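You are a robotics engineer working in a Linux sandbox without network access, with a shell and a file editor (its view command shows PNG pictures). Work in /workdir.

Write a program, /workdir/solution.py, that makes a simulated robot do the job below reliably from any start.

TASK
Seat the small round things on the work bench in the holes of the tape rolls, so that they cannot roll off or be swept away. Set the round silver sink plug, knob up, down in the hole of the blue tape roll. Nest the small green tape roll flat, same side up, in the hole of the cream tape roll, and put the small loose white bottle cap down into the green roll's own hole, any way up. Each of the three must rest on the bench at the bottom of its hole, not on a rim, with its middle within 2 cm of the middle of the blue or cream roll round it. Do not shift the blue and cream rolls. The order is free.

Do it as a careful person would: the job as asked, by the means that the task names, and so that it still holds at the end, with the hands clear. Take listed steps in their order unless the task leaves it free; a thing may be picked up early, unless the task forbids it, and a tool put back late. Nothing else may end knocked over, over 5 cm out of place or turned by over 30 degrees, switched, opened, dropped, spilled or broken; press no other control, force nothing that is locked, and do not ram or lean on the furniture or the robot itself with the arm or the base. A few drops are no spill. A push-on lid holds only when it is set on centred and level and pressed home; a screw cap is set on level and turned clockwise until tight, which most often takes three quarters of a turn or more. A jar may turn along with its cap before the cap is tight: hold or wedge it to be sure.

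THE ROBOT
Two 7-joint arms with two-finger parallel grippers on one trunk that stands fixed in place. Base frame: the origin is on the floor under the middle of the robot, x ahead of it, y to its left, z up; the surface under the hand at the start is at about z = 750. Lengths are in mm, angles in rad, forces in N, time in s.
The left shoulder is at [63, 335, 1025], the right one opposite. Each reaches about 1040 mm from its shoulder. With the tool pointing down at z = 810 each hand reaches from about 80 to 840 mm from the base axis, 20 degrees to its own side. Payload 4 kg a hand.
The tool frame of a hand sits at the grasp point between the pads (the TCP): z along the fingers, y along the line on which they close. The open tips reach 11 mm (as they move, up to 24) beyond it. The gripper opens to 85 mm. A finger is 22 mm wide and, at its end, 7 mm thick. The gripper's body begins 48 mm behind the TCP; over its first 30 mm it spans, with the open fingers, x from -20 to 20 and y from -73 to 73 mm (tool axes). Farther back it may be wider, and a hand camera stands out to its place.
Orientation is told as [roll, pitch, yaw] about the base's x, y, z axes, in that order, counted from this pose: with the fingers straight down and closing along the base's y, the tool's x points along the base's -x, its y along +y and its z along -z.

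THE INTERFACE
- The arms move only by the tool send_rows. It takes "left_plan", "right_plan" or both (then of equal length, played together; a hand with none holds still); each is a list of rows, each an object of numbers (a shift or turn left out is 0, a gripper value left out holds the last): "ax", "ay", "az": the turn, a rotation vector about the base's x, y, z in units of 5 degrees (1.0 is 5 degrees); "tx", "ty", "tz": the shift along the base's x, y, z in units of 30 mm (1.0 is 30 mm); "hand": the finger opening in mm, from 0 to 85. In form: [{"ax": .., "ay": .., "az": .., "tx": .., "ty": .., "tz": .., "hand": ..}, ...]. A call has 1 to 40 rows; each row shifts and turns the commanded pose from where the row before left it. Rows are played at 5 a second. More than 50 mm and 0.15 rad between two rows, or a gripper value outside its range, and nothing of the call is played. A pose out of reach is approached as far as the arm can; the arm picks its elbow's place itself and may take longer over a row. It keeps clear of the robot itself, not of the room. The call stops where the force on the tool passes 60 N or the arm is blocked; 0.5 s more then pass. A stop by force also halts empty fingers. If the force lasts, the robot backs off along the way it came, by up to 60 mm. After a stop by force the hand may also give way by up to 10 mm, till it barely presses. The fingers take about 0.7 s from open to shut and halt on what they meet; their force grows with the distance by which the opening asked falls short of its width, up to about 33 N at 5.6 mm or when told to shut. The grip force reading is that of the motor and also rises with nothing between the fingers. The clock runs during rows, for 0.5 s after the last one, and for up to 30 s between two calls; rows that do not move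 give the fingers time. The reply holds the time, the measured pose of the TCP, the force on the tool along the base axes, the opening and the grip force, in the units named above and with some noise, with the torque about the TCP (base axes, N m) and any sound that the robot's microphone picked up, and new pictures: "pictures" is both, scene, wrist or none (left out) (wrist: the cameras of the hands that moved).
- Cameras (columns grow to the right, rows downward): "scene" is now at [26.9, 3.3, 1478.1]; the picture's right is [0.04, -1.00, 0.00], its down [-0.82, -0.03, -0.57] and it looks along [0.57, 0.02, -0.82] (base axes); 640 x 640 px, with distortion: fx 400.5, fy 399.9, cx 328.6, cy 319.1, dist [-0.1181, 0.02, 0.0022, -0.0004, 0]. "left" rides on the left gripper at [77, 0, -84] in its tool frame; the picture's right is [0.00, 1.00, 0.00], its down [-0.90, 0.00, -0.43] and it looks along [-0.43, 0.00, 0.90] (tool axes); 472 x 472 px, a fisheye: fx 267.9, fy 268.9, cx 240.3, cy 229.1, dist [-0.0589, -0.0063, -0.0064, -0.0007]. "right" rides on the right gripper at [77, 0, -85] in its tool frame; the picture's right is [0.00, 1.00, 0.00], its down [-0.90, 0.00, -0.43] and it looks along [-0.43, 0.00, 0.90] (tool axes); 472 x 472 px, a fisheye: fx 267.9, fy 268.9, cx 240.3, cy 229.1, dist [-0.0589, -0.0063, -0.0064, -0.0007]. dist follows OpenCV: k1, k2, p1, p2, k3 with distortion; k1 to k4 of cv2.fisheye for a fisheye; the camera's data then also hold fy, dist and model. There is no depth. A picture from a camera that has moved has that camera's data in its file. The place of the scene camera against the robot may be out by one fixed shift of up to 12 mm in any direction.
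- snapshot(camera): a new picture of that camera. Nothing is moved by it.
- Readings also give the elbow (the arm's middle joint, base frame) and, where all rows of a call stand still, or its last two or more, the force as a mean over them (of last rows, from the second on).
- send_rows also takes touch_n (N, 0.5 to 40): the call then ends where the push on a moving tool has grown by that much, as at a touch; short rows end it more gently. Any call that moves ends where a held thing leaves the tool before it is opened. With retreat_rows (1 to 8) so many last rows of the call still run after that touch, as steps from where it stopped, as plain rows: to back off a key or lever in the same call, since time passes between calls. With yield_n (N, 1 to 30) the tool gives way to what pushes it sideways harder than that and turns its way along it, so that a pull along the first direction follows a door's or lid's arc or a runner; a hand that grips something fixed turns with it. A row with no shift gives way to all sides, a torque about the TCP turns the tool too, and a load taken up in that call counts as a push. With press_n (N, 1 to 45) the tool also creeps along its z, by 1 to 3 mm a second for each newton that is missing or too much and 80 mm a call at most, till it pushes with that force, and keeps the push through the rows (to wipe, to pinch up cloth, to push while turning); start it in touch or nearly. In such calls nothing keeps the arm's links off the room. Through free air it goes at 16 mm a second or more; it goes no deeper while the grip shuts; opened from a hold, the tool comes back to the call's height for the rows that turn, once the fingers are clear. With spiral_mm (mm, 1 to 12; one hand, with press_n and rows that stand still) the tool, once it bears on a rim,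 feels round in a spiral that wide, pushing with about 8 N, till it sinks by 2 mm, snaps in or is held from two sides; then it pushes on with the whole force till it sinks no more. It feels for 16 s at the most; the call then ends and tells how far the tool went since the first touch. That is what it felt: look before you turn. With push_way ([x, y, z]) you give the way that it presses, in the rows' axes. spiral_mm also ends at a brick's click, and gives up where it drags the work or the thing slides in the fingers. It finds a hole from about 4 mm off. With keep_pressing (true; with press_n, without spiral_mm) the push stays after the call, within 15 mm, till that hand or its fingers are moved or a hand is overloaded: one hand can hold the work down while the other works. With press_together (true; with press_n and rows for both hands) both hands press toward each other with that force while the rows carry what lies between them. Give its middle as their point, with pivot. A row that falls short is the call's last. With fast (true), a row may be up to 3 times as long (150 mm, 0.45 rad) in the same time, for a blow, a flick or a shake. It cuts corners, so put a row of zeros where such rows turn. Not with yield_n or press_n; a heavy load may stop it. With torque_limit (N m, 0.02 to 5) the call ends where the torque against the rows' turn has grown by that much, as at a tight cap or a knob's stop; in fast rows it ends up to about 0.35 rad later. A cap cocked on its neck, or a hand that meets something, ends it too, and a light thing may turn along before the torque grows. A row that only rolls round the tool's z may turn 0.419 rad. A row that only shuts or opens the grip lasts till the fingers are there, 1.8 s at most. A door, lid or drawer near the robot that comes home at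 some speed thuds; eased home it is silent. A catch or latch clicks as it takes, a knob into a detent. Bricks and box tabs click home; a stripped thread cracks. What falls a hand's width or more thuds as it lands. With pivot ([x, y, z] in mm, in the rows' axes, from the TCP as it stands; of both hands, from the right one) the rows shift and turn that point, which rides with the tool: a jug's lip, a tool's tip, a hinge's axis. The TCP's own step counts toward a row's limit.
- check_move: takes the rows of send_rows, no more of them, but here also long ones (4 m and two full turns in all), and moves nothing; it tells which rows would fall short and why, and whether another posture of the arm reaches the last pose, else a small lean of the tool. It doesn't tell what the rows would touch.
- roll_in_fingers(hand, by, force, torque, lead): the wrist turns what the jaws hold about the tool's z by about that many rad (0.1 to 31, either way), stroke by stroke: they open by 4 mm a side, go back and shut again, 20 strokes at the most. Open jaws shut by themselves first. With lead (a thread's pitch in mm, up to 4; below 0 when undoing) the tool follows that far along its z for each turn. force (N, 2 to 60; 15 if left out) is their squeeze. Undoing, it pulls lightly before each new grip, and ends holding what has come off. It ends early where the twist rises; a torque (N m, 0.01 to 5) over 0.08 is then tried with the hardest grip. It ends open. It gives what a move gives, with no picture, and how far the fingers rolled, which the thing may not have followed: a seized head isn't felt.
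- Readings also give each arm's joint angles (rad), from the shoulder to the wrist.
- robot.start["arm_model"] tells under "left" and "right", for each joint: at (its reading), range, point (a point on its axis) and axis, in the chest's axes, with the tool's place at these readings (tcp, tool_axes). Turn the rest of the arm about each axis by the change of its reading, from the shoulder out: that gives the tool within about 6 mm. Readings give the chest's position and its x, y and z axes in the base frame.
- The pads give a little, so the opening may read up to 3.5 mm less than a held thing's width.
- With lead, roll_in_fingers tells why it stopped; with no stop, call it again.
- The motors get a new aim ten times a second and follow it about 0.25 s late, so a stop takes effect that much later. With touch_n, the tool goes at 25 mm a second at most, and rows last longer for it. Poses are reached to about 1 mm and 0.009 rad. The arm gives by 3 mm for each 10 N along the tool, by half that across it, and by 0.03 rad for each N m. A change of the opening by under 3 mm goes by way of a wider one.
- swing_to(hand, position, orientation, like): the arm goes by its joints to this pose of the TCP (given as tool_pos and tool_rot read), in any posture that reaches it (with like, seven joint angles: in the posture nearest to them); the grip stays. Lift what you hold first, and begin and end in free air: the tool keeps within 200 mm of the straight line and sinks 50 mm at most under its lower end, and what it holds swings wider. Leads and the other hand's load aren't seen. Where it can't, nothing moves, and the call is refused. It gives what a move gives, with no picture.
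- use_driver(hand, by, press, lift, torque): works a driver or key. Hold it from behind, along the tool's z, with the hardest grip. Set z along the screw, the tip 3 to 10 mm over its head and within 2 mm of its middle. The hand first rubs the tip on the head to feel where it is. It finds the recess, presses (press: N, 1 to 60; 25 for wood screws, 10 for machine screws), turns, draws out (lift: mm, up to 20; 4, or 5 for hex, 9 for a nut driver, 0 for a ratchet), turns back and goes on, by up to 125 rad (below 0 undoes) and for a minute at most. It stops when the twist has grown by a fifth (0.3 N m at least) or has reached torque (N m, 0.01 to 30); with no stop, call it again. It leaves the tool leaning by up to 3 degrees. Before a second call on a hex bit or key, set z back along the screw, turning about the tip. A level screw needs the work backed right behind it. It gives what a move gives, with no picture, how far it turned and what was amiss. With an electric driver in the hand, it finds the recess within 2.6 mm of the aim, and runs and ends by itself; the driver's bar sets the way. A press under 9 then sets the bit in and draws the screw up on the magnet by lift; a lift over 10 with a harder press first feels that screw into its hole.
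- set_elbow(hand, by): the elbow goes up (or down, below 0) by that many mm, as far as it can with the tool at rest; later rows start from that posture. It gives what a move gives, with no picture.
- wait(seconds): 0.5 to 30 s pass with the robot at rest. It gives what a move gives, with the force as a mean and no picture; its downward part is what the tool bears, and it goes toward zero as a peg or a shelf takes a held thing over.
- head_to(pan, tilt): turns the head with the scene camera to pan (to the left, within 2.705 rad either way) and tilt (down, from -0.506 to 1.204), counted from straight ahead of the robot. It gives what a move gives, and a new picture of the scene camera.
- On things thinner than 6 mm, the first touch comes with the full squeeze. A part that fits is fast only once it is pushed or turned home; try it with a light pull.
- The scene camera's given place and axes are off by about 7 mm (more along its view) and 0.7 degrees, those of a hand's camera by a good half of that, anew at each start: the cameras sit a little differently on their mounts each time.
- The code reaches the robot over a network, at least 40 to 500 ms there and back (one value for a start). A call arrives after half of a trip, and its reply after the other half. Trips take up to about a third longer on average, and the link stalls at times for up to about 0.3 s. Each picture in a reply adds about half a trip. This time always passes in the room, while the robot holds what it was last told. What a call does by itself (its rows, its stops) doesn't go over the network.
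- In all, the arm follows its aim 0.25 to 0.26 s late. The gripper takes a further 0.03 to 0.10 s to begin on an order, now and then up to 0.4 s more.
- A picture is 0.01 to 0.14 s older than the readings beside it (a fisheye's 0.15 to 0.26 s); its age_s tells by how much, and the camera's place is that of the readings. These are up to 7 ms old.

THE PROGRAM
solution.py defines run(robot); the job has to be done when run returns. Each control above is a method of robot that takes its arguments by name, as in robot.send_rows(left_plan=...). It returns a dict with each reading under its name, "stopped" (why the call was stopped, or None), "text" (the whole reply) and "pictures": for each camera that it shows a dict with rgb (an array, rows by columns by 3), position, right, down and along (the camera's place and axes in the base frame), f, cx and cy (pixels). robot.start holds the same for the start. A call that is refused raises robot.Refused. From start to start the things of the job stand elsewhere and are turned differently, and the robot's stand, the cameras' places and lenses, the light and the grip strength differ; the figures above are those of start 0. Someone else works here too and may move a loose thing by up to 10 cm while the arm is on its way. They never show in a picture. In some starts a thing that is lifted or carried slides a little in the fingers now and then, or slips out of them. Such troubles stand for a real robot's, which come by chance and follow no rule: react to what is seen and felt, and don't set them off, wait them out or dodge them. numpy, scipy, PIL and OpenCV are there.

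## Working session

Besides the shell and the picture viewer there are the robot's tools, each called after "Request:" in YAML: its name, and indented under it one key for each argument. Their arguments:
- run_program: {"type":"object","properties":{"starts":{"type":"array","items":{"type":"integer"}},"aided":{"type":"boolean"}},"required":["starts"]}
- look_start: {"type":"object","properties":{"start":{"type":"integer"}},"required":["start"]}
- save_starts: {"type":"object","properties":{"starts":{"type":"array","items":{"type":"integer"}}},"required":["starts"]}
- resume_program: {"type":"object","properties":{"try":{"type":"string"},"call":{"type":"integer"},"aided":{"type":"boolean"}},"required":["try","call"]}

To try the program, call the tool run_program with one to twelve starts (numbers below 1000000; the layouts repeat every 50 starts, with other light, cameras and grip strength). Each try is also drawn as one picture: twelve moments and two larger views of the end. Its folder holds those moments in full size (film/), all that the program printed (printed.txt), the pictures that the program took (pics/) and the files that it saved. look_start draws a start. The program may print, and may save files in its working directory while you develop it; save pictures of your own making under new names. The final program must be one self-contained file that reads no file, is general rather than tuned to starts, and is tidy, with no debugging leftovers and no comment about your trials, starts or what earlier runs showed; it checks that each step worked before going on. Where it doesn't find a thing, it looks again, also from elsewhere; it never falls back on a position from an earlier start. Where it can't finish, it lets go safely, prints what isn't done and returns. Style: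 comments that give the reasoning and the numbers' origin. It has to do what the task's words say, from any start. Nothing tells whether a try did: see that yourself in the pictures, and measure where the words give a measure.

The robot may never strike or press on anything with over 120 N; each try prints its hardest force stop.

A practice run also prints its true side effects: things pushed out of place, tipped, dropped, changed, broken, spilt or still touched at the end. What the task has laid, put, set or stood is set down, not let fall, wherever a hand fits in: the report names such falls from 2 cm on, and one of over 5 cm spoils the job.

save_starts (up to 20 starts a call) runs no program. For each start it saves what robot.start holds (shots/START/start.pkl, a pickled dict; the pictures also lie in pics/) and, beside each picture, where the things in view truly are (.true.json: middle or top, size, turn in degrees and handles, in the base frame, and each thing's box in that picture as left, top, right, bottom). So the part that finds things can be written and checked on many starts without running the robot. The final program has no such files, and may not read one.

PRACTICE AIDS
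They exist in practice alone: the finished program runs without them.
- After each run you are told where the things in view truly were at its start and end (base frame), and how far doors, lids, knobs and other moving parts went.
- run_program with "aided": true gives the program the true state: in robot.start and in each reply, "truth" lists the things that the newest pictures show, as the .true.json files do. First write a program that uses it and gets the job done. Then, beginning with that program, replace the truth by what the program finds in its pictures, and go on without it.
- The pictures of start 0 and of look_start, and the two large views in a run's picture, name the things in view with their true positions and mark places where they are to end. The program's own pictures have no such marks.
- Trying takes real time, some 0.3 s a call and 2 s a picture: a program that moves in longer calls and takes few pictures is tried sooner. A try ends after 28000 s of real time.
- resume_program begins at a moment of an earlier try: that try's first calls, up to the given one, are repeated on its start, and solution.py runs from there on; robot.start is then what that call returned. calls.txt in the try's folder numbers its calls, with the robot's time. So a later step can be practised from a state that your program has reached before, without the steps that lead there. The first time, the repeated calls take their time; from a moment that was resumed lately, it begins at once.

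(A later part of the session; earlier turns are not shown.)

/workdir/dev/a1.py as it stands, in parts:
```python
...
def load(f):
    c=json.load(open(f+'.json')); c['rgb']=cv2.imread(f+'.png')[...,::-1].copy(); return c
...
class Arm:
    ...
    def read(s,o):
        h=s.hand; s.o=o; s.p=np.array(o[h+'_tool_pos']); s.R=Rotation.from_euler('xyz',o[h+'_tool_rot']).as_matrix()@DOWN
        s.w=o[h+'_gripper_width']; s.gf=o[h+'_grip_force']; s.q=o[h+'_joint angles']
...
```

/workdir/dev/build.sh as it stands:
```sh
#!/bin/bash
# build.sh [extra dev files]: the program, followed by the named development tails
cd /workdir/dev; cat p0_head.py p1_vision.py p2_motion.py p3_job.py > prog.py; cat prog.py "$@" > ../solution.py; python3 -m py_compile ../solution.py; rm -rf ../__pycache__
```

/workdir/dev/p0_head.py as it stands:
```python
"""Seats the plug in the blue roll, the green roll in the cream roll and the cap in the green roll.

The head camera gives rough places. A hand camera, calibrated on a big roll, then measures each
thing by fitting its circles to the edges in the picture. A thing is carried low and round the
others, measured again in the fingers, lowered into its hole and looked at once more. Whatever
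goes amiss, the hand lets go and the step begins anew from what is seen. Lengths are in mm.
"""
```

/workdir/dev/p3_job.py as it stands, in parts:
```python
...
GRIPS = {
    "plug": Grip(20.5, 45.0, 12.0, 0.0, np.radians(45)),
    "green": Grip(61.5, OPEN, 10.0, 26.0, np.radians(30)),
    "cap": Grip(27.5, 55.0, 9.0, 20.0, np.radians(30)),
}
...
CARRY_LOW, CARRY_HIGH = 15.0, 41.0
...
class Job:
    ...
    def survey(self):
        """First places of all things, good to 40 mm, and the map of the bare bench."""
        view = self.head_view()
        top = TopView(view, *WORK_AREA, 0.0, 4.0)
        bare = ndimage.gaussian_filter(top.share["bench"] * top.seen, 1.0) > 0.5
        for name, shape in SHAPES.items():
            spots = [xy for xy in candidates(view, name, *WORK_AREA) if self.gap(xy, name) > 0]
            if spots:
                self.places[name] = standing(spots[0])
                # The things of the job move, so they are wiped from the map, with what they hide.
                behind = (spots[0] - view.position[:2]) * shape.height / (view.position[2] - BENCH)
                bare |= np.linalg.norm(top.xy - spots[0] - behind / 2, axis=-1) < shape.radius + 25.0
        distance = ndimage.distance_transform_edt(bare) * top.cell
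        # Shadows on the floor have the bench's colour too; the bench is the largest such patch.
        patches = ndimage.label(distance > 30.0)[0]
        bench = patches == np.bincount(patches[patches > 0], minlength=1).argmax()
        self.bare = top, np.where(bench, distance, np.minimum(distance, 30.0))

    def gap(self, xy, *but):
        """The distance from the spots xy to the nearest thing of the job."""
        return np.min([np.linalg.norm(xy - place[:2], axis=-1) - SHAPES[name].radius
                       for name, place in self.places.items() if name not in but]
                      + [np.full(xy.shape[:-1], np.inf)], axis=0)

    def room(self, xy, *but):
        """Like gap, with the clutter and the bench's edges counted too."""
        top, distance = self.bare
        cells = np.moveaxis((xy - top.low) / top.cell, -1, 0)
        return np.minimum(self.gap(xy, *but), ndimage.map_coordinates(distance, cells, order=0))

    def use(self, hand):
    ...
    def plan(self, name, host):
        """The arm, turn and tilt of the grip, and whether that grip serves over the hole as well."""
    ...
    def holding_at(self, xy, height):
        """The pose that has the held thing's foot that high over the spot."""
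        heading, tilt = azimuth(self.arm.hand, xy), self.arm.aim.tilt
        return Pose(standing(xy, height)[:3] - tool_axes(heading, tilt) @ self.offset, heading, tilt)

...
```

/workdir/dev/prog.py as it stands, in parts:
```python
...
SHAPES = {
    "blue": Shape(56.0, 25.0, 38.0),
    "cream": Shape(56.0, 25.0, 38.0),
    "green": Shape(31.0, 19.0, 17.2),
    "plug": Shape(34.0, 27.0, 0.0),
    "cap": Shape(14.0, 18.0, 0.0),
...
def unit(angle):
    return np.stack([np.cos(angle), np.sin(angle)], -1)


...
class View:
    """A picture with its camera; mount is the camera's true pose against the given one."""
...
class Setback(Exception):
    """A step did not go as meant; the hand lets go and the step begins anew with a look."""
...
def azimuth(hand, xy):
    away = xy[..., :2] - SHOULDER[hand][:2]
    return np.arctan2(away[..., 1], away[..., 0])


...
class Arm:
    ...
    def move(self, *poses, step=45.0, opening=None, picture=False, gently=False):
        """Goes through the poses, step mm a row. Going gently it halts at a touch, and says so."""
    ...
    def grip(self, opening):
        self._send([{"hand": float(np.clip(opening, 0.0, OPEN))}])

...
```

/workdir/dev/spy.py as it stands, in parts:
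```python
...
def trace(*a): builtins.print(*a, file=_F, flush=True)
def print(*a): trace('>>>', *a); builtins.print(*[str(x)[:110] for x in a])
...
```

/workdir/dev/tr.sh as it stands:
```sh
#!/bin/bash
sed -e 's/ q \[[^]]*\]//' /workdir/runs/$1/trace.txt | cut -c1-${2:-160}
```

Request:
run_program:
  starts: [0,2,5,10,12,15,16,17]
  aided: true

```text
start 0: the program ran to its end; ended at 11 s after 3 calls; force stops 0; side effects: none; picture: runs/009_start0/film.png
truly, at the start (base frame, mm): plug middle [894.0, 302.0, 763.0], turned 92.0 degrees; work bench top [1063.0, 32.0, 750.0], turned -135.0 degrees; insulating tape middle [983.0, 99.0, 759.0], turned 41.0 degrees; yellow oil bottle cap middle [785.0, -21.0, 759.0], turned -135.0 degrees; masking tape middle [567.0, -124.0, 762.0], turned -135.0 degrees; masking tape middle [640.0, 108.0, 762.0], turned -135.0 degrees
truly, at the end (base frame, mm): plug middle [894.0, 302.0, 763.0], turned 92.0 degrees; work bench top [1063.0, 32.0, 750.0], turned -135.0 degrees; insulating tape middle [983.0, 99.0, 759.0], turned 41.0 degrees; yellow oil bottle cap middle [785.0, -21.0, 759.0], turned -135.0 degrees; matt black helmet middle [384.0, -705.0, 764.0], turned -45.0 degrees; yellow glue pack middle [840.0, -476.0, 881.0], turned -133.0 degrees; white glaze bottle cap middle [851.0, -558.0, 883.0], turned -135.0 degrees
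e RuntimeError('input and output rank must be > 0')
RuntimeError: input and output rank must be > 0

start 2: the program ran to its end; ended at 15 s after 3 calls; force stops 0; side effects: none; picture: runs/009_start2/film.png
truly, at the start (base frame, mm): plug middle [924.0, 196.0, 763.0], turned -17.0 degrees; work bench top [1063.0, 32.0, 750.0], turned -135.0 degrees; insulating tape middle [772.0, 112.0, 759.0], turned -64.0 degrees; yellow oil bottle cap middle [785.0, -21.0, 759.0], turned -135.0 degrees; masking tape middle [501.0, -95.0, 762.0], turned -135.0 degrees; masking tape middle [595.0, -191.0, 762.0], turned -135.0 degrees; grey buffing cloth middle [752.0, -404.0, 759.0]; yellow polishing cloth middle [871.0, -259.0, 754.0]
truly, at the end (base frame, mm): plug middle [924.0, 196.0, 763.0], turned -17.0 degrees; work bench top [1063.0, 32.0, 750.0], turned -135.0 degrees; insulating tape middle [772.0, 112.0, 759.0], turned -64.0 degrees; yellow oil bottle cap middle [785.0, -21.0, 759.0], turned -135.0 degrees; matt black helmet middle [384.0, -705.0, 764.0], turned -45.0 degrees; yellow glue pack middle [840.0, -476.0, 881.0], turned -133.0 degrees; white glaze bottle cap middle [851.0, -558.0, 883.0], turned -135.0 degrees
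e RuntimeError('input and output rank must be > 0')
RuntimeError: input and output rank must be > 0

start 5: the program ran to its end; ended at 15 s after 3 calls; force stops 0; side effects: none; picture: runs/009_start5/film.png
truly, at the start (base frame, mm): plug middle [960.0, 114.0, 763.0], turned -55.0 degrees; work bench top [1063.0, 32.0, 750.0], turned -135.0 degrees; insulating tape middle [735.0, 91.0, 759.0], turned -151.0 degrees; yellow oil bottle cap middle [785.0, -21.0, 759.0], turned -135.0 degrees; masking tape middle [491.0, -85.0, 762.0], turned -135.0 degrees; masking tape middle [668.0, -234.0, 762.0], turned -135.0 degrees; grey buffing cloth middle [752.0, -404.0, 759.0]; yellow polishing cloth middle [871.0, -259.0, 754.0]; yellow glue pack middle [840.0, -476.0, 881.0], turned -133.0 degrees; orange applicator sponge middle [898.0, -179.0, 762.0]
truly, at the end (base frame, mm): plug middle [960.0, 114.0, 763.0], turned -55.0 degrees; work bench top [1063.0, 32.0, 750.0], turned -135.0 degrees; insulating tape middle [735.0, 91.0, 759.0], turned -151.0 degrees; yellow oil bottle cap middle [785.0, -21.0, 759.0], turned -135.0 degrees; matt black helmet middle [384.0, -705.0, 764.0], turned -45.0 degrees; yellow glue pack middle [840.0, -476.0, 881.0], turned -133.0 degrees; white glaze bottle cap middle [851.0, -558.0, 883.0], turned -135.0 degrees; matt black helmet visor middle [313.0, -776.0, 734.0], turned to -0.0 degrees (shut 0.0, open 75.0)
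truly, parts that move: matt black helmet visor turns from 0 (shut) to 75 (open) degrees: -0 at the start, -0 to -0 on the way, -0 at the end
e RuntimeError('input and output rank must be > 0')
RuntimeError: input and output rank must be > 0

start 10: the program ran to its end; ended at 12 s after 3 calls; force stops 0; side effects: none; picture: runs/009_start10/film.png
truly, at the start (base frame, mm): plug middle [923.0, 152.0, 763.0], turned 27.0 degrees; work bench top [1063.0, 32.0, 750.0], turned -135.0 degrees; insulating tape middle [841.0, 386.0, 759.0], turned 48.0 degrees; yellow oil bottle cap middle [785.0, -21.0, 759.0], turned -135.0 degrees; masking tape middle [622.0, -141.0, 762.0], turned -135.0 degrees; masking tape middle [779.0, 198.0, 762.0], turned -135.0 degrees; orange applicator sponge middle [898.0, -179.0, 762.0]; yellow polishing cloth middle [871.0, -259.0, 754.0]; grey buffing cloth middle [752.0, -404.0, 759.0]
truly, at the end (base frame, mm): plug middle [923.0, 152.0, 763.0], turned 27.0 degrees; work bench top [1063.0, 32.0, 750.0], turned -135.0 degrees; insulating tape middle [841.0, 386.0, 759.0], turned 48.0 degrees; yellow oil bottle cap middle [785.0, -21.0, 759.0], turned -135.0 degrees; matt black helmet middle [384.0, -705.0, 764.0], turned -45.0 degrees; yellow glue pack middle [840.0, -476.0, 881.0], turned -133.0 degrees; white glaze bottle cap middle [851.0, -558.0, 883.0], turned -135.0 degrees
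e RuntimeError('input and output rank must be > 0')
RuntimeError: input and output rank must be > 0

start 12: the program ran to its end; ended at 16 s after 3 calls; force stops 0; side effects: none; picture: runs/009_start12/film.png
truly, at the start (base frame, mm): plug middle [964.0, 84.0, 763.0], turned -7.0 degrees; work bench top [1027.0, -3.0, 750.0], turned -135.0 degrees; insulating tape middle [743.0, 36.0, 759.0], turned 58.0 degrees; yellow oil bottle cap middle [750.0, -56.0, 759.0], turned -135.0 degrees; masking tape middle [479.0, -136.0, 762.0], turned -135.0 degrees; grey buffing cloth middle [717.0, -439.0, 759.0]; masking tape middle [612.0, -32.0, 762.0], turned -135.0 degrees; yellow glue pack middle [805.0, -511.0, 881.0], turned -133.0 degrees; yellow polishing cloth middle [836.0, -294.0, 754.0]; orange applicator sponge middle [863.0, -215.0, 762.0]; brown compound tub lid middle [839.0, -538.0, 860.0], turned -135.0 degrees; yellow oil bottle middle [789.0, -566.0, 821.0], turned -135.0 degrees; cork sanding block middle [855.0, -472.0, 772.0], turned -132.0 degrees; paper cup middle [910.0, -170.0, 778.0], turned -135.0 degrees; white glaze bottle cap middle [816.0, -594.0, 883.0], turned -135.0 degrees; brown compound tub middle [839.0, -537.0, 808.0], turned -135.0 degrees
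truly, at the end (base frame, mm): plug middle [964.0, 84.0, 763.0], turned -7.0 degrees; work bench top [1027.0, -3.0, 750.0], turned -135.0 degrees; insulating tape middle [743.0, 36.0, 759.0], turned 58.0 degrees; yellow oil bottle cap middle [750.0, -56.0, 759.0], turned -135.0 degrees; matt black helmet middle [349.0, -740.0, 764.0], turned -45.0 degrees; yellow glue pack middle [805.0, -511.0, 881.0], turned -133.0 degrees; white glaze bottle cap middle [816.0, -594.0, 883.0], turned -135.0 degrees; grey buffing cloth middle [717.0, -439.0, 759.0]; yellow oil bottle middle [789.0, -566.0, 821.0], turned -135.0 degrees; brown compound tub lid middle [839.0, -538.0, 860.0], turned -135.0 degrees
e RuntimeError('input and output rank must be > 0')
RuntimeError: input and output rank must be > 0

start 15: the program ran to its end; ended at 15 s after 3 calls; force stops 0; side effects: none; picture: runs/009_start15/film.png
truly, at the start (base frame, mm): plug middle [900.0, 111.0, 763.0], turned 151.0 degrees; work bench top [1027.0, -3.0, 750.0], turned -135.0 degrees; insulating tape middle [751.0, 64.0, 759.0], turned -21.0 degrees; yellow oil bottle cap middle [750.0, -56.0, 759.0], turned -135.0 degrees; masking tape middle [650.0, -261.0, 762.0], turned -135.0 degrees; masking tape middle [462.0, -60.0, 762.0], turned -135.0 degrees; grey buffing cloth middle [717.0, -439.0, 759.0]; yellow polishing cloth middle [836.0, -294.0, 754.0]; yellow glue pack middle [805.0, -511.0, 881.0], turned -133.0 degrees; orange applicator sponge middle [863.0, -215.0, 762.0]
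truly, at the end (base frame, mm): plug middle [900.0, 111.0, 763.0], turned 151.0 degrees; work bench top [1027.0, -3.0, 750.0], turned -135.0 degrees; insulating tape middle [751.0, 64.0, 759.0], turned -21.0 degrees; yellow oil bottle cap middle [750.0, -56.0, 759.0], turned -135.0 degrees; matt black helmet middle [349.0, -740.0, 764.0], turned -45.0 degrees; yellow glue pack middle [805.0, -511.0, 881.0], turned -133.0 degrees; white glaze bottle cap middle [816.0, -594.0, 883.0], turned -135.0 degrees; grey buffing cloth middle [717.0, -439.0, 759.0]; yellow oil bottle middle [789.0, -566.0, 821.0], turned -135.0 degrees; brown compound tub lid middle [839.0, -538.0, 860.0], turned -135.0 degrees
e RuntimeError('input and output rank must be > 0')
RuntimeError: input and output rank must be > 0

start 16: the program ran to its end; ended at 16 s after 3 calls; force stops 0; side effects: none; picture: runs/009_start16/film.png
truly, at the start (base frame, mm): plug middle [915.0, 37.0, 763.0], turned -80.0 degrees; work bench top [992.0, 32.0, 750.0], turned -135.0 degrees; insulating tape middle [886.0, 183.0, 759.0], turned 131.0 degrees; yellow oil bottle cap middle [714.0, -21.0, 759.0], turned -135.0 degrees; masking tape middle [567.0, -219.0, 762.0], turned -135.0 degrees; masking tape middle [473.0, 67.0, 762.0], turned -135.0 degrees; grey buffing cloth middle [682.0, -404.0, 759.0]; yellow polishing cloth middle [801.0, -259.0, 754.0]; orange applicator sponge middle [827.0, -179.0, 762.0]; yellow glue pack middle [770.0, -476.0, 881.0], turned -133.0 degrees; paper cup middle [875.0, -135.0, 778.0], turned -135.0 degrees
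truly, at the end (base frame, mm): plug middle [915.0, 37.0, 763.0], turned -80.0 degrees; work bench top [992.0, 32.0, 750.0], turned -135.0 degrees; insulating tape middle [886.0, 183.0, 759.0], turned 131.0 degrees; yellow oil bottle cap middle [714.0, -21.0, 759.0], turned -135.0 degrees; matt black helmet middle [313.0, -705.0, 764.0], turned -45.0 degrees; yellow glue pack middle [770.0, -476.0, 881.0], turned -133.0 degrees; white glaze bottle cap middle [780.0, -558.0, 883.0], turned -135.0 degrees; yellow oil bottle middle [754.0, -531.0, 821.0], turned -135.0 degrees; grey buffing cloth middle [682.0, -404.0, 759.0]; brown compound tub lid middle [803.0, -502.0, 860.0], turned -135.0 degrees; white glaze bottle middle [781.0, -557.0, 821.0], turned -135.0 degrees; paper towel middle [843.0, -513.0, 865.0]
e RuntimeError('input and output rank must be > 0')
RuntimeError: input and output rank must be > 0

start 17: the program ran to its end; ended at 11 s after 3 calls; force stops 0; side effects: none; picture: runs/009_start17/film.png
truly, at the start (base frame, mm): plug middle [677.0, 781.0, 763.0], turned -98.0 degrees; work bench top [729.0, 724.0, 750.0], turned -90.0 degrees; insulating tape middle [457.0, 696.0, 759.0], turned 49.0 degrees; yellow oil bottle cap middle [570.0, 490.0, 759.0], turned -90.0 degrees; masking tape middle [429.0, 568.0, 762.0], turned -90.0 degrees; masking tape middle [608.0, 201.0, 762.0], turned -90.0 degrees
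truly, at the end (base frame, mm): plug middle [677.0, 781.0, 763.0], turned -98.0 degrees; work bench top [729.0, 724.0, 750.0], turned -90.0 degrees; insulating tape middle [457.0, 696.0, 759.0], turned 49.0 degrees; yellow oil bottle cap middle [570.0, 490.0, 759.0], turned -90.0 degrees; masking tape middle [429.0, 568.0, 762.0], turned -90.0 degrees
e RuntimeError('input and output rank must be > 0')
RuntimeError: input and output rank must be > 0
```

```bash
cd /workdir/dev; python3 - <<'E'
p='p3_job.py'; s=open(p).read()
s=s.replace('''        cells = np.moveaxis((xy - top.low) / top.cell, -1, 0)
        return np.minimum(self.gap(xy, *but), ndimage.map_coordinates(distance, cells, order=0))
''','''        # The map's border is never bare, so spots beyond it may take the border's value.
        cells = np.clip(np.round((xy - top.low) / top.cell), 0, np.subtract(distance.shape, 1)).astype(int)
        return np.minimum(self.gap(xy, *but), distance[cells[..., 0], cells[..., 1]])
''')
s=s.replace('''        distance = ndimage.distance_transform_edt(bare) * top.cell
''','''        distance = ndimage.distance_transform_edt(np.pad(bare[1:-1, 1:-1], 1)) * top.cell
''')
open(p,'w').write(s)
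E
./build.sh spy.py
cat > t_plan.py <<'E'
import sys,glob,pickle; sys.path.insert(0,'/workdir/dev')
from prog import *
class R:
    Refused=KeyError
for d in sorted(sum((glob.glob('/workdir/runs/'+g) for g in sys.argv[1:]),[])):
    s=int(d.split('start')[1])%50
    L=pickle.load(open(d+'/log.pkl','rb')); r=R(); r.start=pickle.load(open(f'/workdir/shots/{s}/start.pkl','rb'))
    j=Job(r); j.head_view=lambda aside=0: View(L[0]['pictures']['scene']); j.survey()
    out=[]
    for name,host in (("plug","blue"),("green","cream"),("cap","cream")):
        p=j.plan(name,host); xy=j.places[name][:2]
        out.append(f"{name} {p.hand[0]} {int(np.degrees(p.turn))} {round(np.degrees(p.tilt))} {p.direct} room {j.room(xy+60*unit(azimuth(p.hand,xy)),*SHAPES):.0f}")
    print(d[-11:],' | '.join(out))
E
python3 t_plan.py '009_*' '008_*'
```

```text
/008_start1 plug l 0 25 True room 161 | green l 0 25 True room 200 | cap l 0 25 True room 114
008_start11 plug r 0 52 False room 31 | green l 0 25 True room 146 | cap l 0 25 True room 114
/008_start3 plug l 0 25 False room 48 | green l 0 25 True room 204 | cap l 0 25 True room 110
/008_start8 plug l 0 25 True room 229 | green l 0 25 True room 133 | cap l 0 25 True room 117
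/009_start0 plug l 0 25 True room 173 | green l 0 48 False room 82 | cap l 0 25 True room 114
009_start10 plug l 0 37 True room 140 | green l 0 25 True room 77 | cap l 0 25 True room 123
009_start12 plug l 0 44 True room 93 | green l 0 25 True room 192 | cap l 0 25 True room 112
009_start15 plug l 0 31 True room 140 | green l 0 25 True room 215 | cap l 0 25 True room 115
009_start16 plug l 0 38 True room 43 | green l 0 27 True room 114 | cap l 0 25 True room 116
009_start17 plug l 0 25 True room 34 | green l 0 20 True room 218 | cap l 0 20 True room 116
/009_start2 plug l 0 31 True room 160 | green l 0 25 True room 234 | cap l 0 25 True room 114
/009_start5 plug l 0 41 True room 110 | green l 0 25 True room 226 | cap l 0 25 True room 117
```

Request:
run_program:
  starts: [0,2,5,10,12,16,17,53]
  aided: true

```text
start 0: the program ran to its end; ended at 181 s after 92 calls; force stops 0; side effects: none; picture: runs/010_start0/film.png
truly, at the start (base frame, mm): plug middle [894.0, 302.0, 763.0], turned 92.0 degrees; work bench top [1063.0, 32.0, 750.0], turned -135.0 degrees; insulating tape middle [983.0, 99.0, 759.0], turned 41.0 degrees; yellow oil bottle cap middle [785.0, -21.0, 759.0], turned -135.0 degrees; masking tape middle [567.0, -124.0, 762.0], turned -135.0 degrees; masking tape middle [640.0, 108.0, 762.0], turned -135.0 degrees
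truly, at the end (base frame, mm): plug middle [566.0, -125.0, 763.0], turned 64.0 degrees; work bench top [1063.0, 32.0, 750.0], turned -135.0 degrees; insulating tape middle [638.0, 108.0, 759.0], turned 33.0 degrees; yellow oil bottle cap middle [637.0, 106.0, 759.0], turned -125.0 degrees; matt black helmet middle [384.0, -705.0, 764.0], turned -45.0 degrees; yellow glue pack middle [840.0, -476.0, 881.0], turned -133.0 degrees; white glaze bottle cap middle [851.0, -558.0, 883.0], turned -135.0 degrees
truly, parts that move: grey helmet visor turns from 0 (shut) to 75 (open) degrees: -0 at the start, -0 to -0 on the way, -0 at the end; white helmet visor turns from 0 (shut) to 75 (open) degrees: -0 at the start, -0 to -0 on the way, -0 at the end; black and yellow helmet visor turns from 0 (shut) to 75 (open) degrees: -0 at the start, -0 to -0 on the way, -0 at the end
plug: it has slid in the fingers; looking again
plug: stopped in row 5 (left hand): the held thing left the tool; the commanded pose is now the measured one; 
Done: the plug, the green roll and the cap are seen seated.

start 2: the program ran to its end; ended at 131 s after 55 calls; force stops 0; side effects: none; picture: runs/010_start2/film.png
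truly, at the start (base frame, mm): plug middle [924.0, 196.0, 763.0], turned -17.0 degrees; work bench top [1063.0, 32.0, 750.0], turned -135.0 degrees; insulating tape middle [772.0, 112.0, 759.0], turned -64.0 degrees; yellow oil bottle cap middle [785.0, -21.0, 759.0], turned -135.0 degrees; masking tape middle [501.0, -95.0, 762.0], turned -135.0 degrees; masking tape middle [595.0, -191.0, 762.0], turned -135.0 degrees; grey buffing cloth middle [752.0, -404.0, 759.0]; yellow polishing cloth middle [871.0, -259.0, 754.0]
truly, at the end (base frame, mm): plug middle [596.0, -191.0, 763.0], turned -53.0 degrees; work bench top [1063.0, 32.0, 750.0], turned -135.0 degrees; insulating tape middle [500.0, -93.0, 759.0], turned -88.0 degrees; yellow oil bottle cap middle [500.0, -96.0, 759.0], turned -149.0 degrees; matt black helmet middle [384.0, -705.0, 764.0], turned -45.0 degrees; yellow glue pack middle [840.0, -476.0, 881.0], turned -133.0 degrees; white glaze bottle cap middle [851.0, -558.0, 883.0], turned -135.0 degrees
truly, parts that move: black and yellow helmet visor turns from 0 (shut) to 75 (open) degrees: -0 at the start, -0 to -0 on the way, -0 at the end; grey helmet visor turns from 0 (shut) to 75 (open) degrees: -0 at the start, -0 to -0 on the way, -0 at the end; white helmet visor turns from 0 (shut) to 75 (open) degrees: -0 at the start, -0 to -0 on the way, -0 at the end
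Done: the plug, the green roll and the cap are seen seated.

start 5: the program ran to its end; ended at 164 s after 72 calls; force stops 0; side effects: none; picture: runs/010_start5/film.png
truly, at the start (base frame, mm): plug middle [960.0, 114.0, 763.0], turned -55.0 degrees; work bench top [1063.0, 32.0, 750.0], turned -135.0 degrees; insulating tape middle [735.0, 91.0, 759.0], turned -151.0 degrees; yellow oil bottle cap middle [785.0, -21.0, 759.0], turned -135.0 degrees; masking tape middle [491.0, -85.0, 762.0], turned -135.0 degrees; masking tape middle [668.0, -234.0, 762.0], turned -135.0 degrees; grey buffing cloth middle [752.0, -404.0, 759.0]; yellow polishing cloth middle [871.0, -259.0, 754.0]; yellow glue pack middle [840.0, -476.0, 881.0], turned -133.0 degrees; orange applicator sponge middle [898.0, -179.0, 762.0]
truly, at the end (base frame, mm): plug middle [668.0, -233.0, 763.0], turned -87.0 degrees; work bench top [1063.0, 32.0, 750.0], turned -135.0 degrees; insulating tape middle [489.0, -87.0, 759.0], turned -178.0 degrees; yellow oil bottle cap middle [493.0, -89.0, 759.0], turned -156.0 degrees; matt black helmet middle [384.0, -705.0, 764.0], turned -45.0 degrees; yellow glue pack middle [840.0, -476.0, 881.0], turned -133.0 degrees; white glaze bottle cap middle [851.0, -558.0, 883.0], turned -135.0 degrees
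truly, parts that move: matt black helmet visor turns from 0 (shut) to 75 (open) degrees: -0 at the start, -0 to -0 on the way, -0 at the end; black and yellow helmet visor turns from 0 (shut) to 75 (open) degrees: -0 at the start, -0 to -0 on the way, -0 at the end; grey helmet visor turns from 0 (shut) to 75 (open) degrees: -0 at the start, -0 to -0 on the way, -0 at the end; white helmet visor turns from 0 (shut) to 75 (open) degrees: -0 at the start, -0 to -0 on the way, -0 at the end
plug: it is no longer where it was seen; looking again
Done: the plug, the green roll and the cap are seen seated.

start 10: the program ran to its end; ended at 149 s after 56 calls; force stops 0; side effects: none; picture: runs/010_start10/film.png
truly, at the start (base frame, mm): plug middle [923.0, 152.0, 763.0], turned 27.0 degrees; work bench top [1063.0, 32.0, 750.0], turned -135.0 degrees; insulating tape middle [841.0, 386.0, 759.0], turned 48.0 degrees; yellow oil bottle cap middle [785.0, -21.0, 759.0], turned -135.0 degrees; masking tape middle [622.0, -141.0, 762.0], turned -135.0 degrees; masking tape middle [779.0, 198.0, 762.0], turned -135.0 degrees; orange applicator sponge middle [898.0, -179.0, 762.0]; yellow polishing cloth middle [871.0, -259.0, 754.0]; grey buffing cloth middle [752.0, -404.0, 759.0]
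truly, at the end (base frame, mm): plug middle [622.0, -142.0, 763.0], turned -2.0 degrees; work bench top [1063.0, 32.0, 750.0], turned -135.0 degrees; insulating tape middle [777.0, 196.0, 759.0], turned 33.0 degrees; yellow oil bottle cap middle [774.0, 194.0, 759.0], turned -116.0 degrees; matt black helmet middle [384.0, -705.0, 764.0], turned -45.0 degrees; yellow glue pack middle [840.0, -476.0, 881.0], turned -133.0 degrees; white glaze bottle cap middle [851.0, -558.0, 883.0], turned -135.0 degrees
truly, parts that move: grey helmet visor turns from 0 (shut) to 75 (open) degrees: -0 at the start, -0 to -0 on the way, -0 at the end; white helmet visor turns from 0 (shut) to 75 (open) degrees: -0 at the start, -0 to -0 on the way, -0 at the end; black and yellow helmet visor turns from 0 (shut) to 75 (open) degrees: -0 at the start, -0 to -0 on the way, -0 at the end
Done: the plug, the green roll and the cap are seen seated.

start 12: the program ran to its end; ended at 135 s after 55 calls; force stops 0; side effects: none; picture: runs/010_start12/film.png
truly, at the start (base frame, mm): plug middle [964.0, 84.0, 763.0], turned -7.0 degrees; work bench top [1027.0, -3.0, 750.0], turned -135.0 degrees; insulating tape middle [743.0, 36.0, 759.0], turned 58.0 degrees; yellow oil bottle cap middle [750.0, -56.0, 759.0], turned -135.0 degrees; masking tape middle [479.0, -136.0, 762.0], turned -135.0 degrees; grey buffing cloth middle [717.0, -439.0, 759.0]; masking tape middle [612.0, -32.0, 762.0], turned -135.0 degrees; yellow glue pack middle [805.0, -511.0, 881.0], turned -133.0 degrees; yellow polishing cloth middle [836.0, -294.0, 754.0]; orange applicator sponge middle [863.0, -215.0, 762.0]; brown compound tub lid middle [839.0, -538.0, 860.0],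 turned -135.0 degrees; yellow oil bottle middle [789.0, -566.0, 821.0], turned -135.0 degrees; cork sanding block middle [855.0, -472.0, 772.0], turned -132.0 degrees; paper cup middle [910.0, -170.0, 778.0], turned -135.0 degrees; white glaze bottle cap middle [816.0, -594.0, 883.0], turned -135.0 degrees; brown compound tub middle [839.0, -537.0, 808.0], turned -135.0 degrees
truly, at the end (base frame, mm): plug middle [479.0, -135.0, 763.0], turned -40.0 degrees; work bench top [1027.0, -3.0, 750.0], turned -135.0 degrees; insulating tape middle [611.0, -32.0, 759.0], turned 46.0 degrees; yellow oil bottle cap middle [610.0, -31.0, 759.0], turned -138.0 degrees; matt black helmet middle [349.0, -740.0, 764.0], turned -45.0 degrees; yellow glue pack middle [805.0, -511.0, 881.0], turned -133.0 degrees; white glaze bottle cap middle [816.0, -594.0, 883.0], turned -135.0 degrees; grey buffing cloth middle [717.0, -439.0, 759.0]; yellow oil bottle middle [789.0, -566.0, 821.0], turned -135.0 degrees; brown compound tub lid middle [839.0, -538.0, 860.0], turned -135.0 degrees
truly, parts that move: black and yellow helmet visor turns from 0 (shut) to 75 (open) degrees: -0 at the start, -0 to -0 on the way, -0 at the end; grey helmet visor turns from 0 (shut) to 75 (open) degrees: -0 at the start, -0 to -0 on the way, -0 at the end; white helmet visor turns from 0 (shut) to 75 (open) degrees: -0 at the start, -0 to -0 on the way, -0 at the end
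Done: the plug, the green roll and the cap are seen seated.

start 16: the program ran to its end; ended at 190 s after 80 calls; force stops 0; side effects: none; picture: runs/010_start16/film.png
truly, at the start (base frame, mm): plug middle [915.0, 37.0, 763.0], turned -80.0 degrees; work bench top [992.0, 32.0, 750.0], turned -135.0 degrees; insulating tape middle [886.0, 183.0, 759.0], turned 131.0 degrees; yellow oil bottle cap middle [714.0, -21.0, 759.0], turned -135.0 degrees; masking tape middle [567.0, -219.0, 762.0], turned -135.0 degrees; masking tape middle [473.0, 67.0, 762.0], turned -135.0 degrees; grey buffing cloth middle [682.0, -404.0, 759.0]; yellow polishing cloth middle [801.0, -259.0, 754.0]; orange applicator sponge middle [827.0, -179.0, 762.0]; yellow glue pack middle [770.0, -476.0, 881.0], turned -133.0 degrees; paper cup middle [875.0, -135.0, 778.0], turned -135.0 degrees
truly, at the end (base frame, mm): plug middle [569.0, -219.0, 763.0], turned -121.0 degrees; work bench top [992.0, 32.0, 750.0], turned -135.0 degrees; insulating tape middle [469.0, 69.0, 759.0], turned 102.0 degrees; yellow oil bottle cap middle [468.0, 66.0, 759.0], turned -134.0 degrees; matt black helmet middle [313.0, -705.0, 764.0], turned -45.0 degrees; yellow glue pack middle [770.0, -476.0, 881.0], turned -133.0 degrees; white glaze bottle cap middle [780.0, -558.0, 883.0], turned -135.0 degrees; yellow oil bottle middle [754.0, -531.0, 821.0], turned -135.0 degrees; grey buffing cloth middle [682.0, -404.0, 759.0]; brown compound tub lid middle [803.0, -502.0, 860.0], turned -135.0 degrees; white glaze bottle middle [781.0, -557.0, 821.0], turned -135.0 degrees; paper towel middle [843.0, -513.0, 865.0]
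truly, parts that move: grey helmet visor turns from 0 (shut) to 75 (open) degrees: -0 at the start, -0 to -0 on the way, -0 at the end; white helmet visor turns from 0 (shut) to 75 (open) degrees: -0 at the start, -0 to -0 on the way, -0 at the end
plug: stopped in row 9 (left hand): the held thing left the tool; the commanded pose is now the measured one; 
green roll: stopped in row 15 (left hand): the held thing left the tool; the commanded pose is now the measure
Done: the plug, the green roll and the cap are seen seated.

start 17: the program ran to its end; ended at 126 s after 55 calls; force stops 0; side effects: none; picture: runs/010_start17/film.png
truly, at the start (base frame, mm): plug middle [677.0, 781.0, 763.0], turned -98.0 degrees; work bench top [729.0, 724.0, 750.0], turned -90.0 degrees; insulating tape middle [457.0, 696.0, 759.0], turned 49.0 degrees; yellow oil bottle cap middle [570.0, 490.0, 759.0], turned -90.0 degrees; masking tape middle [429.0, 568.0, 762.0], turned -90.0 degrees; masking tape middle [608.0, 201.0, 762.0], turned -90.0 degrees
truly, at the end (base frame, mm): plug middle [608.0, 201.0, 763.0], turned -148.0 degrees; work bench top [729.0, 724.0, 750.0], turned -90.0 degrees; insulating tape middle [429.0, 565.0, 759.0], turned 29.0 degrees; yellow oil bottle cap middle [429.0, 566.0, 759.0], turned -75.0 degrees; masking tape middle [429.0, 568.0, 762.0], turned -90.0 degrees
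truly, parts that move: black and yellow helmet visor turns from 0 (shut) to 75 (open) degrees: -0 at the start, -0 to -0 on the way, -0 at the end; grey helmet visor turns from 0 (shut) to 75 (open) degrees: -0 at the start, -0 to -0 on the way, -0 at the end; white helmet visor turns from 0 (shut) to 75 (open) degrees: -0 at the start, -0 to -0 on the way, -0 at the end; red helmet visor turns from 0 (shut) to 75 (open) degrees: 39.6 at the start, 39.6 to 39.6 on the way, 39.6 at the end
Done: the plug, the green roll and the cap are seen seated.

start 53: the program ran to its end; ended at 143 s after 65 calls; force stops 0; side effects: none; picture: runs/010_start53/film.png
truly, at the start (base frame, mm): plug middle [712.0, 718.0, 763.0], turned 58.0 degrees; work bench top [779.0, 674.0, 750.0], turned -90.0 degrees; insulating tape middle [489.0, 601.0, 759.0], turned -49.0 degrees; yellow oil bottle cap middle [620.0, 440.0, 759.0], turned -90.0 degrees; masking tape middle [464.0, 343.0, 762.0], turned -90.0 degrees; masking tape middle [569.0, 154.0, 762.0], turned -90.0 degrees
truly, at the end (base frame, mm): plug middle [464.0, 343.0, 763.0], turned 30.0 degrees; work bench top [779.0, 674.0, 750.0], turned -90.0 degrees; insulating tape middle [569.0, 152.0, 759.0], turned -97.0 degrees; yellow oil bottle cap middle [568.0, 152.0, 759.0], turned -120.0 degrees
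truly, parts that move: grey helmet visor turns from 0 (shut) to 75 (open) degrees: -0 at the start, -0 to -0 on the way, -0 at the end; white helmet visor turns from 0 (shut) to 75 (open) degrees: -0 at the start, -0 to -0 on the way, -0 at the end; red helmet visor turns from 0 (shut) to 75 (open) degrees: 39.6 at the start, 39.6 to 39.6 on the way, 39.6 at the end; black and yellow helmet visor turns from 0 (shut) to 75 (open) degrees: -0 at the start, -0 to -0 on the way, -0 at the end
Done: the plug, the green roll and the cap are seen seated.
```

```bash
cd /workdir; dev/tr.sh 010_start0 130 | sed -n 12,75p
```

```text
  8   29.8 l look       n14 [539.1 -92.4 924.6] w 85.3 0.1  
    look blue 160.0 blue [ 0.5 -0.4] cream [-0.   0.1] cap [0.9 0.  0. ]
  9   32.5 l look       n6  [535.8 -94.8 826.3] w 85.3 0.1  
    look blue 60.0 blue [ 0.2 -0.9] cream [-0.   0.1] cap [0.9 0.  0. ]
 10   37.0 l look       n15 [849.9 311.5 924.1] w 85.3 0.0  
    look plug 160.0 plug [0.9 0.2 0.5] green [-0.2  0.3  0.5]
 11   39.6 l look       n6  [852.1 304.2 825.1] w 85.3 0.1  
    look plug 60.0 plug [1.  0.  0.5] green [-0.2  0.3  0.5]
    plan ('plug', 'blue') left 0 25 True
 12   41.8 l pick       n4  [891.6 302.1 824.2] w 45.5 0.1  
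      fit plug sup 0.83 moved [-0.2  0.1  0. ] lean [0. 0.] err [0.9 0.1 0.5] 0
 13   44.0 l pick       n8  [891.5 300.8 788.8] w 45.5 0.2  
 14   44.8 l pick       n1  [890.9 303.6 788.6] w 45.5 0.0  
 15   45.6 l pick       n1  [890.9 302.3 789. ] w 45.5 0.1  
 16   47.3 l pick       n1  [890.6 302.2 787.9] w 20.7 32.4  
    route [894.9 302.1] [850. 140.] [ 567.2 -124.9]
 17   52.3 l carry      n22 [657.6 -33.9 803.2] w 20.1 32.3  
          truth plug ((661.0, -36.0, 767.0), 2)
      fit plug sup 0.47 moved [-0.8  0.5 -9. ] lean [0. 0.] err [-0.6  0.3  2.8] 2
>>> plug: it has slid in the fingers; looking again
 18   53.4 l clear_hand n5  [657.8 -33.7 800.3] w 20.1 33.3 stopped in row 3 (left hand): the force on the tool changed by as much
 19   54.4 l clear_hand n1  [659.  -33.8 800.1] w 32.9 0.0  
 20   55.6 l clear_hand n3  [659.3 -33.7 837.4] w 32.9 0.0  
    plan ('plug', 'blue') left 0 25 True
 21   57.6 l look       n7  [535.9 -95.5 823.8] w 85.3 0.1  
          truth plug ((661.0, -36.0, 763.0), 0)
    look blue 60.0 blue [ 0.4 -0.4] plug [ 0.4 -0.   0.5] cream [-0.   0.1] cap [0.9 0.  0. ]
 22   60.0 l look       n6  [626.1 -11.9 824.1] w 85.3 0.1  
    look plug 60.0 blue [ 0.4 -0.4] plug [ 0.4 -0.6  0.5] cap [0.9 0.  0. ]
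    plan ('plug', 'blue') left 0 25 True
 23   61.9 l pick       n4  [658.3 -33.9 822.6] w 45.2 0.1  
      fit plug sup 0.83 moved [0.6 0.2 0. ] lean [0. 0.] err [ 0.9 -0.4  0.5] 0
 24   64.1 l pick       n8  [659.2 -34.7 789.2] w 45.2 0.1  
 25   64.9 l pick       n1  [659.3 -34.6 788.1] w 45.2 0.0  
 26   65.6 l pick       n1  [657.7 -34.2 789.1] w 45.2 0.0  
 27   67.3 l pick       n1  [657.8 -34.2 789.2] w 20.1 32.7  
    route [661.9 -36.4] [614.7 -80.4] [ 567.4 -124.4]
 28   69.5 l carry      n5  [649.8 -42.8 805. ] w 12.4 0.1 stopped in row 5 (left hand): the held thing left the tool; the command
          truth plug ((651.0, -45.0, 763.0), 0)
>>> plug: stopped in row 5 (left hand): the held thing left the tool; the commanded pose is now the measured one; looking again
 29   70.5 l clear_hand n1  [649.8 -42.9 805.1] w 32.5 0.0  
 30   71.6 l clear_hand n3  [650.2 -42.8 836.3] w 32.5 0.1  
    plan ('plug', 'blue') left 0 25 True
 31   73.4 l look       n6  [537.7 -95.6 823.9] w 85.1 0.1  
    look blue 60.0 blue [-0.3 -0.7] plug [-1.2 -1.6  0.5] cream [-0.   0.1]
 32   75.8 l look       n6  [614.7 -23.6 824.7] w 85.1 0.1  
    look plug 60.0 blue [-0.3 -0.7] plug [-0.3 -0.5  0.5] cap [0.9 0.  0. ]
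    plan ('plug', 'blue') left 0 25 True
 33   77.7 l pick       n4  [647.7 -44.1 824.5] w 45.2 0.2  
      fit plug sup 0.86 moved [ 0.7 -0.1  0. ] lean [0. 0.] err [ 0.4 -0.6  0.5] 0
 34   79.9 l pick       n8  [647.9 -43.4 787.6] w 45.2 0.0  
 35   80.7 l pick       n1  [647.9 -43.4 789.4] w 45.2 0.2  
 36   81.5 l pick       n1  [647.8 -42.5 788.8] w 45.2 0.1  
 37   83.2 l pick       n1  [647.7 -42.6 788.7] w 20.0 32.8  
    route [651.4 -45.6] [609.  -85.1] [ 566.7 -124.7]
 38   84.8 l carry      n5  [646.8 -42.3 803.3] w 20.0 32.0  
          truth plug ((650.0, -45.0, 778.0), 0)
      fit plug sup 0.74 moved [ 0.1 -0.3 -0.3] lean [0. 0.] err [ 0.8 -0.2 -0.2] 0
 39   87.6 l carry      n11 [ 562.6 -120.4  829. ] w 20.0 32.6  
          truth plug ((566.0, -123.0, 804.0), 0)
      fit blue sup 0.65 moved [0.7 0.  0. ] lean [0. 0.] err [ 0.4 -0.6] 
      fit plug sup 0.67 moved [-0.1  0.1  0.1] lean [0. 0.] err [ 0.1 -0.8 -0.4] 0
 40   88.8 l seat       n3  [ 563.6 -121.1  819.2] w 20.0 32.6  
 41   89.6 l seat       n1  [ 565.  -121.   819.9] w 20.0 32.8  
```

```bash
cd /workdir; cat > dev/sum.py <<'E'
import sys,glob,re,numpy as np,collections
S=collections.defaultdict(list)
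for d in sorted(sum((glob.glob('/workdir/runs/'+g) for g in sys.argv[1:]),[])):
    tag=''
    for l in open(d+'/trace.txt'):
        m=re.match(r'\s*\d+\s+[\d.]+ [lr] (\w+)',l)
        if m: tag=m.group(1)
        m=re.match(r'\s+fit (\w+) sup ([\d.]+) moved \[(.*?)\].*err (\[(.*?)\])?',l)
        if m:
            e=np.array(m.group(5).split(),float) if m.group(5) else np.zeros(2)
            S[tag,m.group(1)].append((float(m.group(2)),np.linalg.norm(e[:2]),d.split('/')[-1]))
for k,v in sorted(S.items()):
    v.sort(); print(k,len(v),'sup',[(a,c[4:].replace('start','')) for a,b,c in v[:3]],'med',v[len(v)//2][0],'err',[(round(b,1),c[4:].replace('start','')) for a,b,c in sorted(v,key=lambda x:-x[1])[:2]])
E
python3 dev/sum.py '008_*' '010_*'; grep -h cpu runs/010_*/trace.txt | cut -c1-12 | tr '\n' ' '
```

```text
('calibrate', 'blue') 5 sup [(0.97, '3'), (0.98, '53'), (0.99, '11')] med 0.99 err [(np.float64(0.7), '1'), (np.float64(0.6), '12')]
('calibrate', 'cream') 8 sup [(0.89, '16'), (0.99, '8'), (0.99, '17')] med 1.0 err [(np.float64(0.8), '16'), (np.float64(0.7), '2')]
('carry', 'blue') 12 sup [(0.4, '16'), (0.46, '12'), (0.51, '10')] med 0.61 err [(np.float64(1.1), '16'), (np.float64(0.8), '2')]
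('carry', 'cap') 24 sup [(0.25, '2'), (0.42, '12'), (0.43, '1')] med 0.68 err [(np.float64(3.0), '2'), (np.float64(1.8), '16')]
('carry', 'cream') 12 sup [(0.53, '16'), (0.57, '5'), (0.58, '53')] med 0.6 err [(np.float64(1.5), '2'), (np.float64(1.3), '16')]
('carry', 'green') 36 sup [(0.54, '17'), (0.54, '8'), (0.56, '5')] med 0.67 err [(np.float64(1.5), '2'), (np.float64(1.0), '2')]
('carry', 'plug') 25 sup [(0.47, '0'), (0.56, '16'), (0.57, '12')] med 0.72 err [(np.float64(1.6), '2'), (np.float64(1.4), '3')]
('pick', 'cap') 12 sup [(0.72, '0'), (0.72, '17'), (0.79, '1')] med 0.85 err [(np.float64(1.4), '2'), (np.float64(1.0), '16')]
('pick', 'green') 15 sup [(0.87, '10'), (0.99, '53'), (0.99, '11')] med 1.0 err [(np.float64(1.4), '16'), (np.float64(1.2), '2')]
('pick', 'plug') 21 sup [(0.08, '5'), (0.12, '8'), (0.75, '17')] med 0.83 err [(np.float64(24.2), '8'), (np.float64(16.0), '5')]
cpu 13.38359 cpu 8.475886 cpu 8.298952 cpu 12.04586 cpu 8.750961 cpu 10.62035 cpu 10.98131 cpu 10.94614 
```

```bash
cd /workdir/dev; cat > inject.py <<'E'

# ---- fault injection (development only): each thing is let fall once beside the middle of its hole
import zlib
def setup(robot):
    rng = np.random.default_rng(zlib.crc32(robot.start['pictures']['scene']['rgb'].tobytes()) + SEED)
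    todo = {n: list(rng.choice(DROPS[n], COUNT.get(n, 1))) for n in DROPS}
    seat = Job.seat
    def faulty(self, host, *a):
        name = self.held
        if not todo.get(name): return seat(self, host, *a)
        d = todo[name].pop(); way = unit(rng.uniform(0, 2 * np.pi))
        TAG.append('INJECT'); trace('INJECT', name, d, way); builtins.print('inject', name, d)
        try:
            self.arm.move(self.holding_at(self.places[host][:2] + d * way, CARRY_HIGH), step=25.0)
            self.arm.grip(GRIPS[name].width + 8); self.arm.grip(GRIPS[name].width - 8)
            self.arm.move(self.holding_at(self.places[host][:2], CARRY_HIGH), step=25.0, picture=True)
        finally: TAG.pop()
        raise Setback('injected slip')
    Job.seat = faulty
E
cat > cfg.py <<'E'
SEED = 0; COUNT = {}
DROPS = {'plug': [12, 22, 34, 46, 60, 72], 'green': [12, 22, 34, 46, 60, 72], 'cap': [8, 15, 24, 33, 46, 58, 64]}
E
./build.sh spy.py inject.py cfg.py
```

```text
(no output)
```

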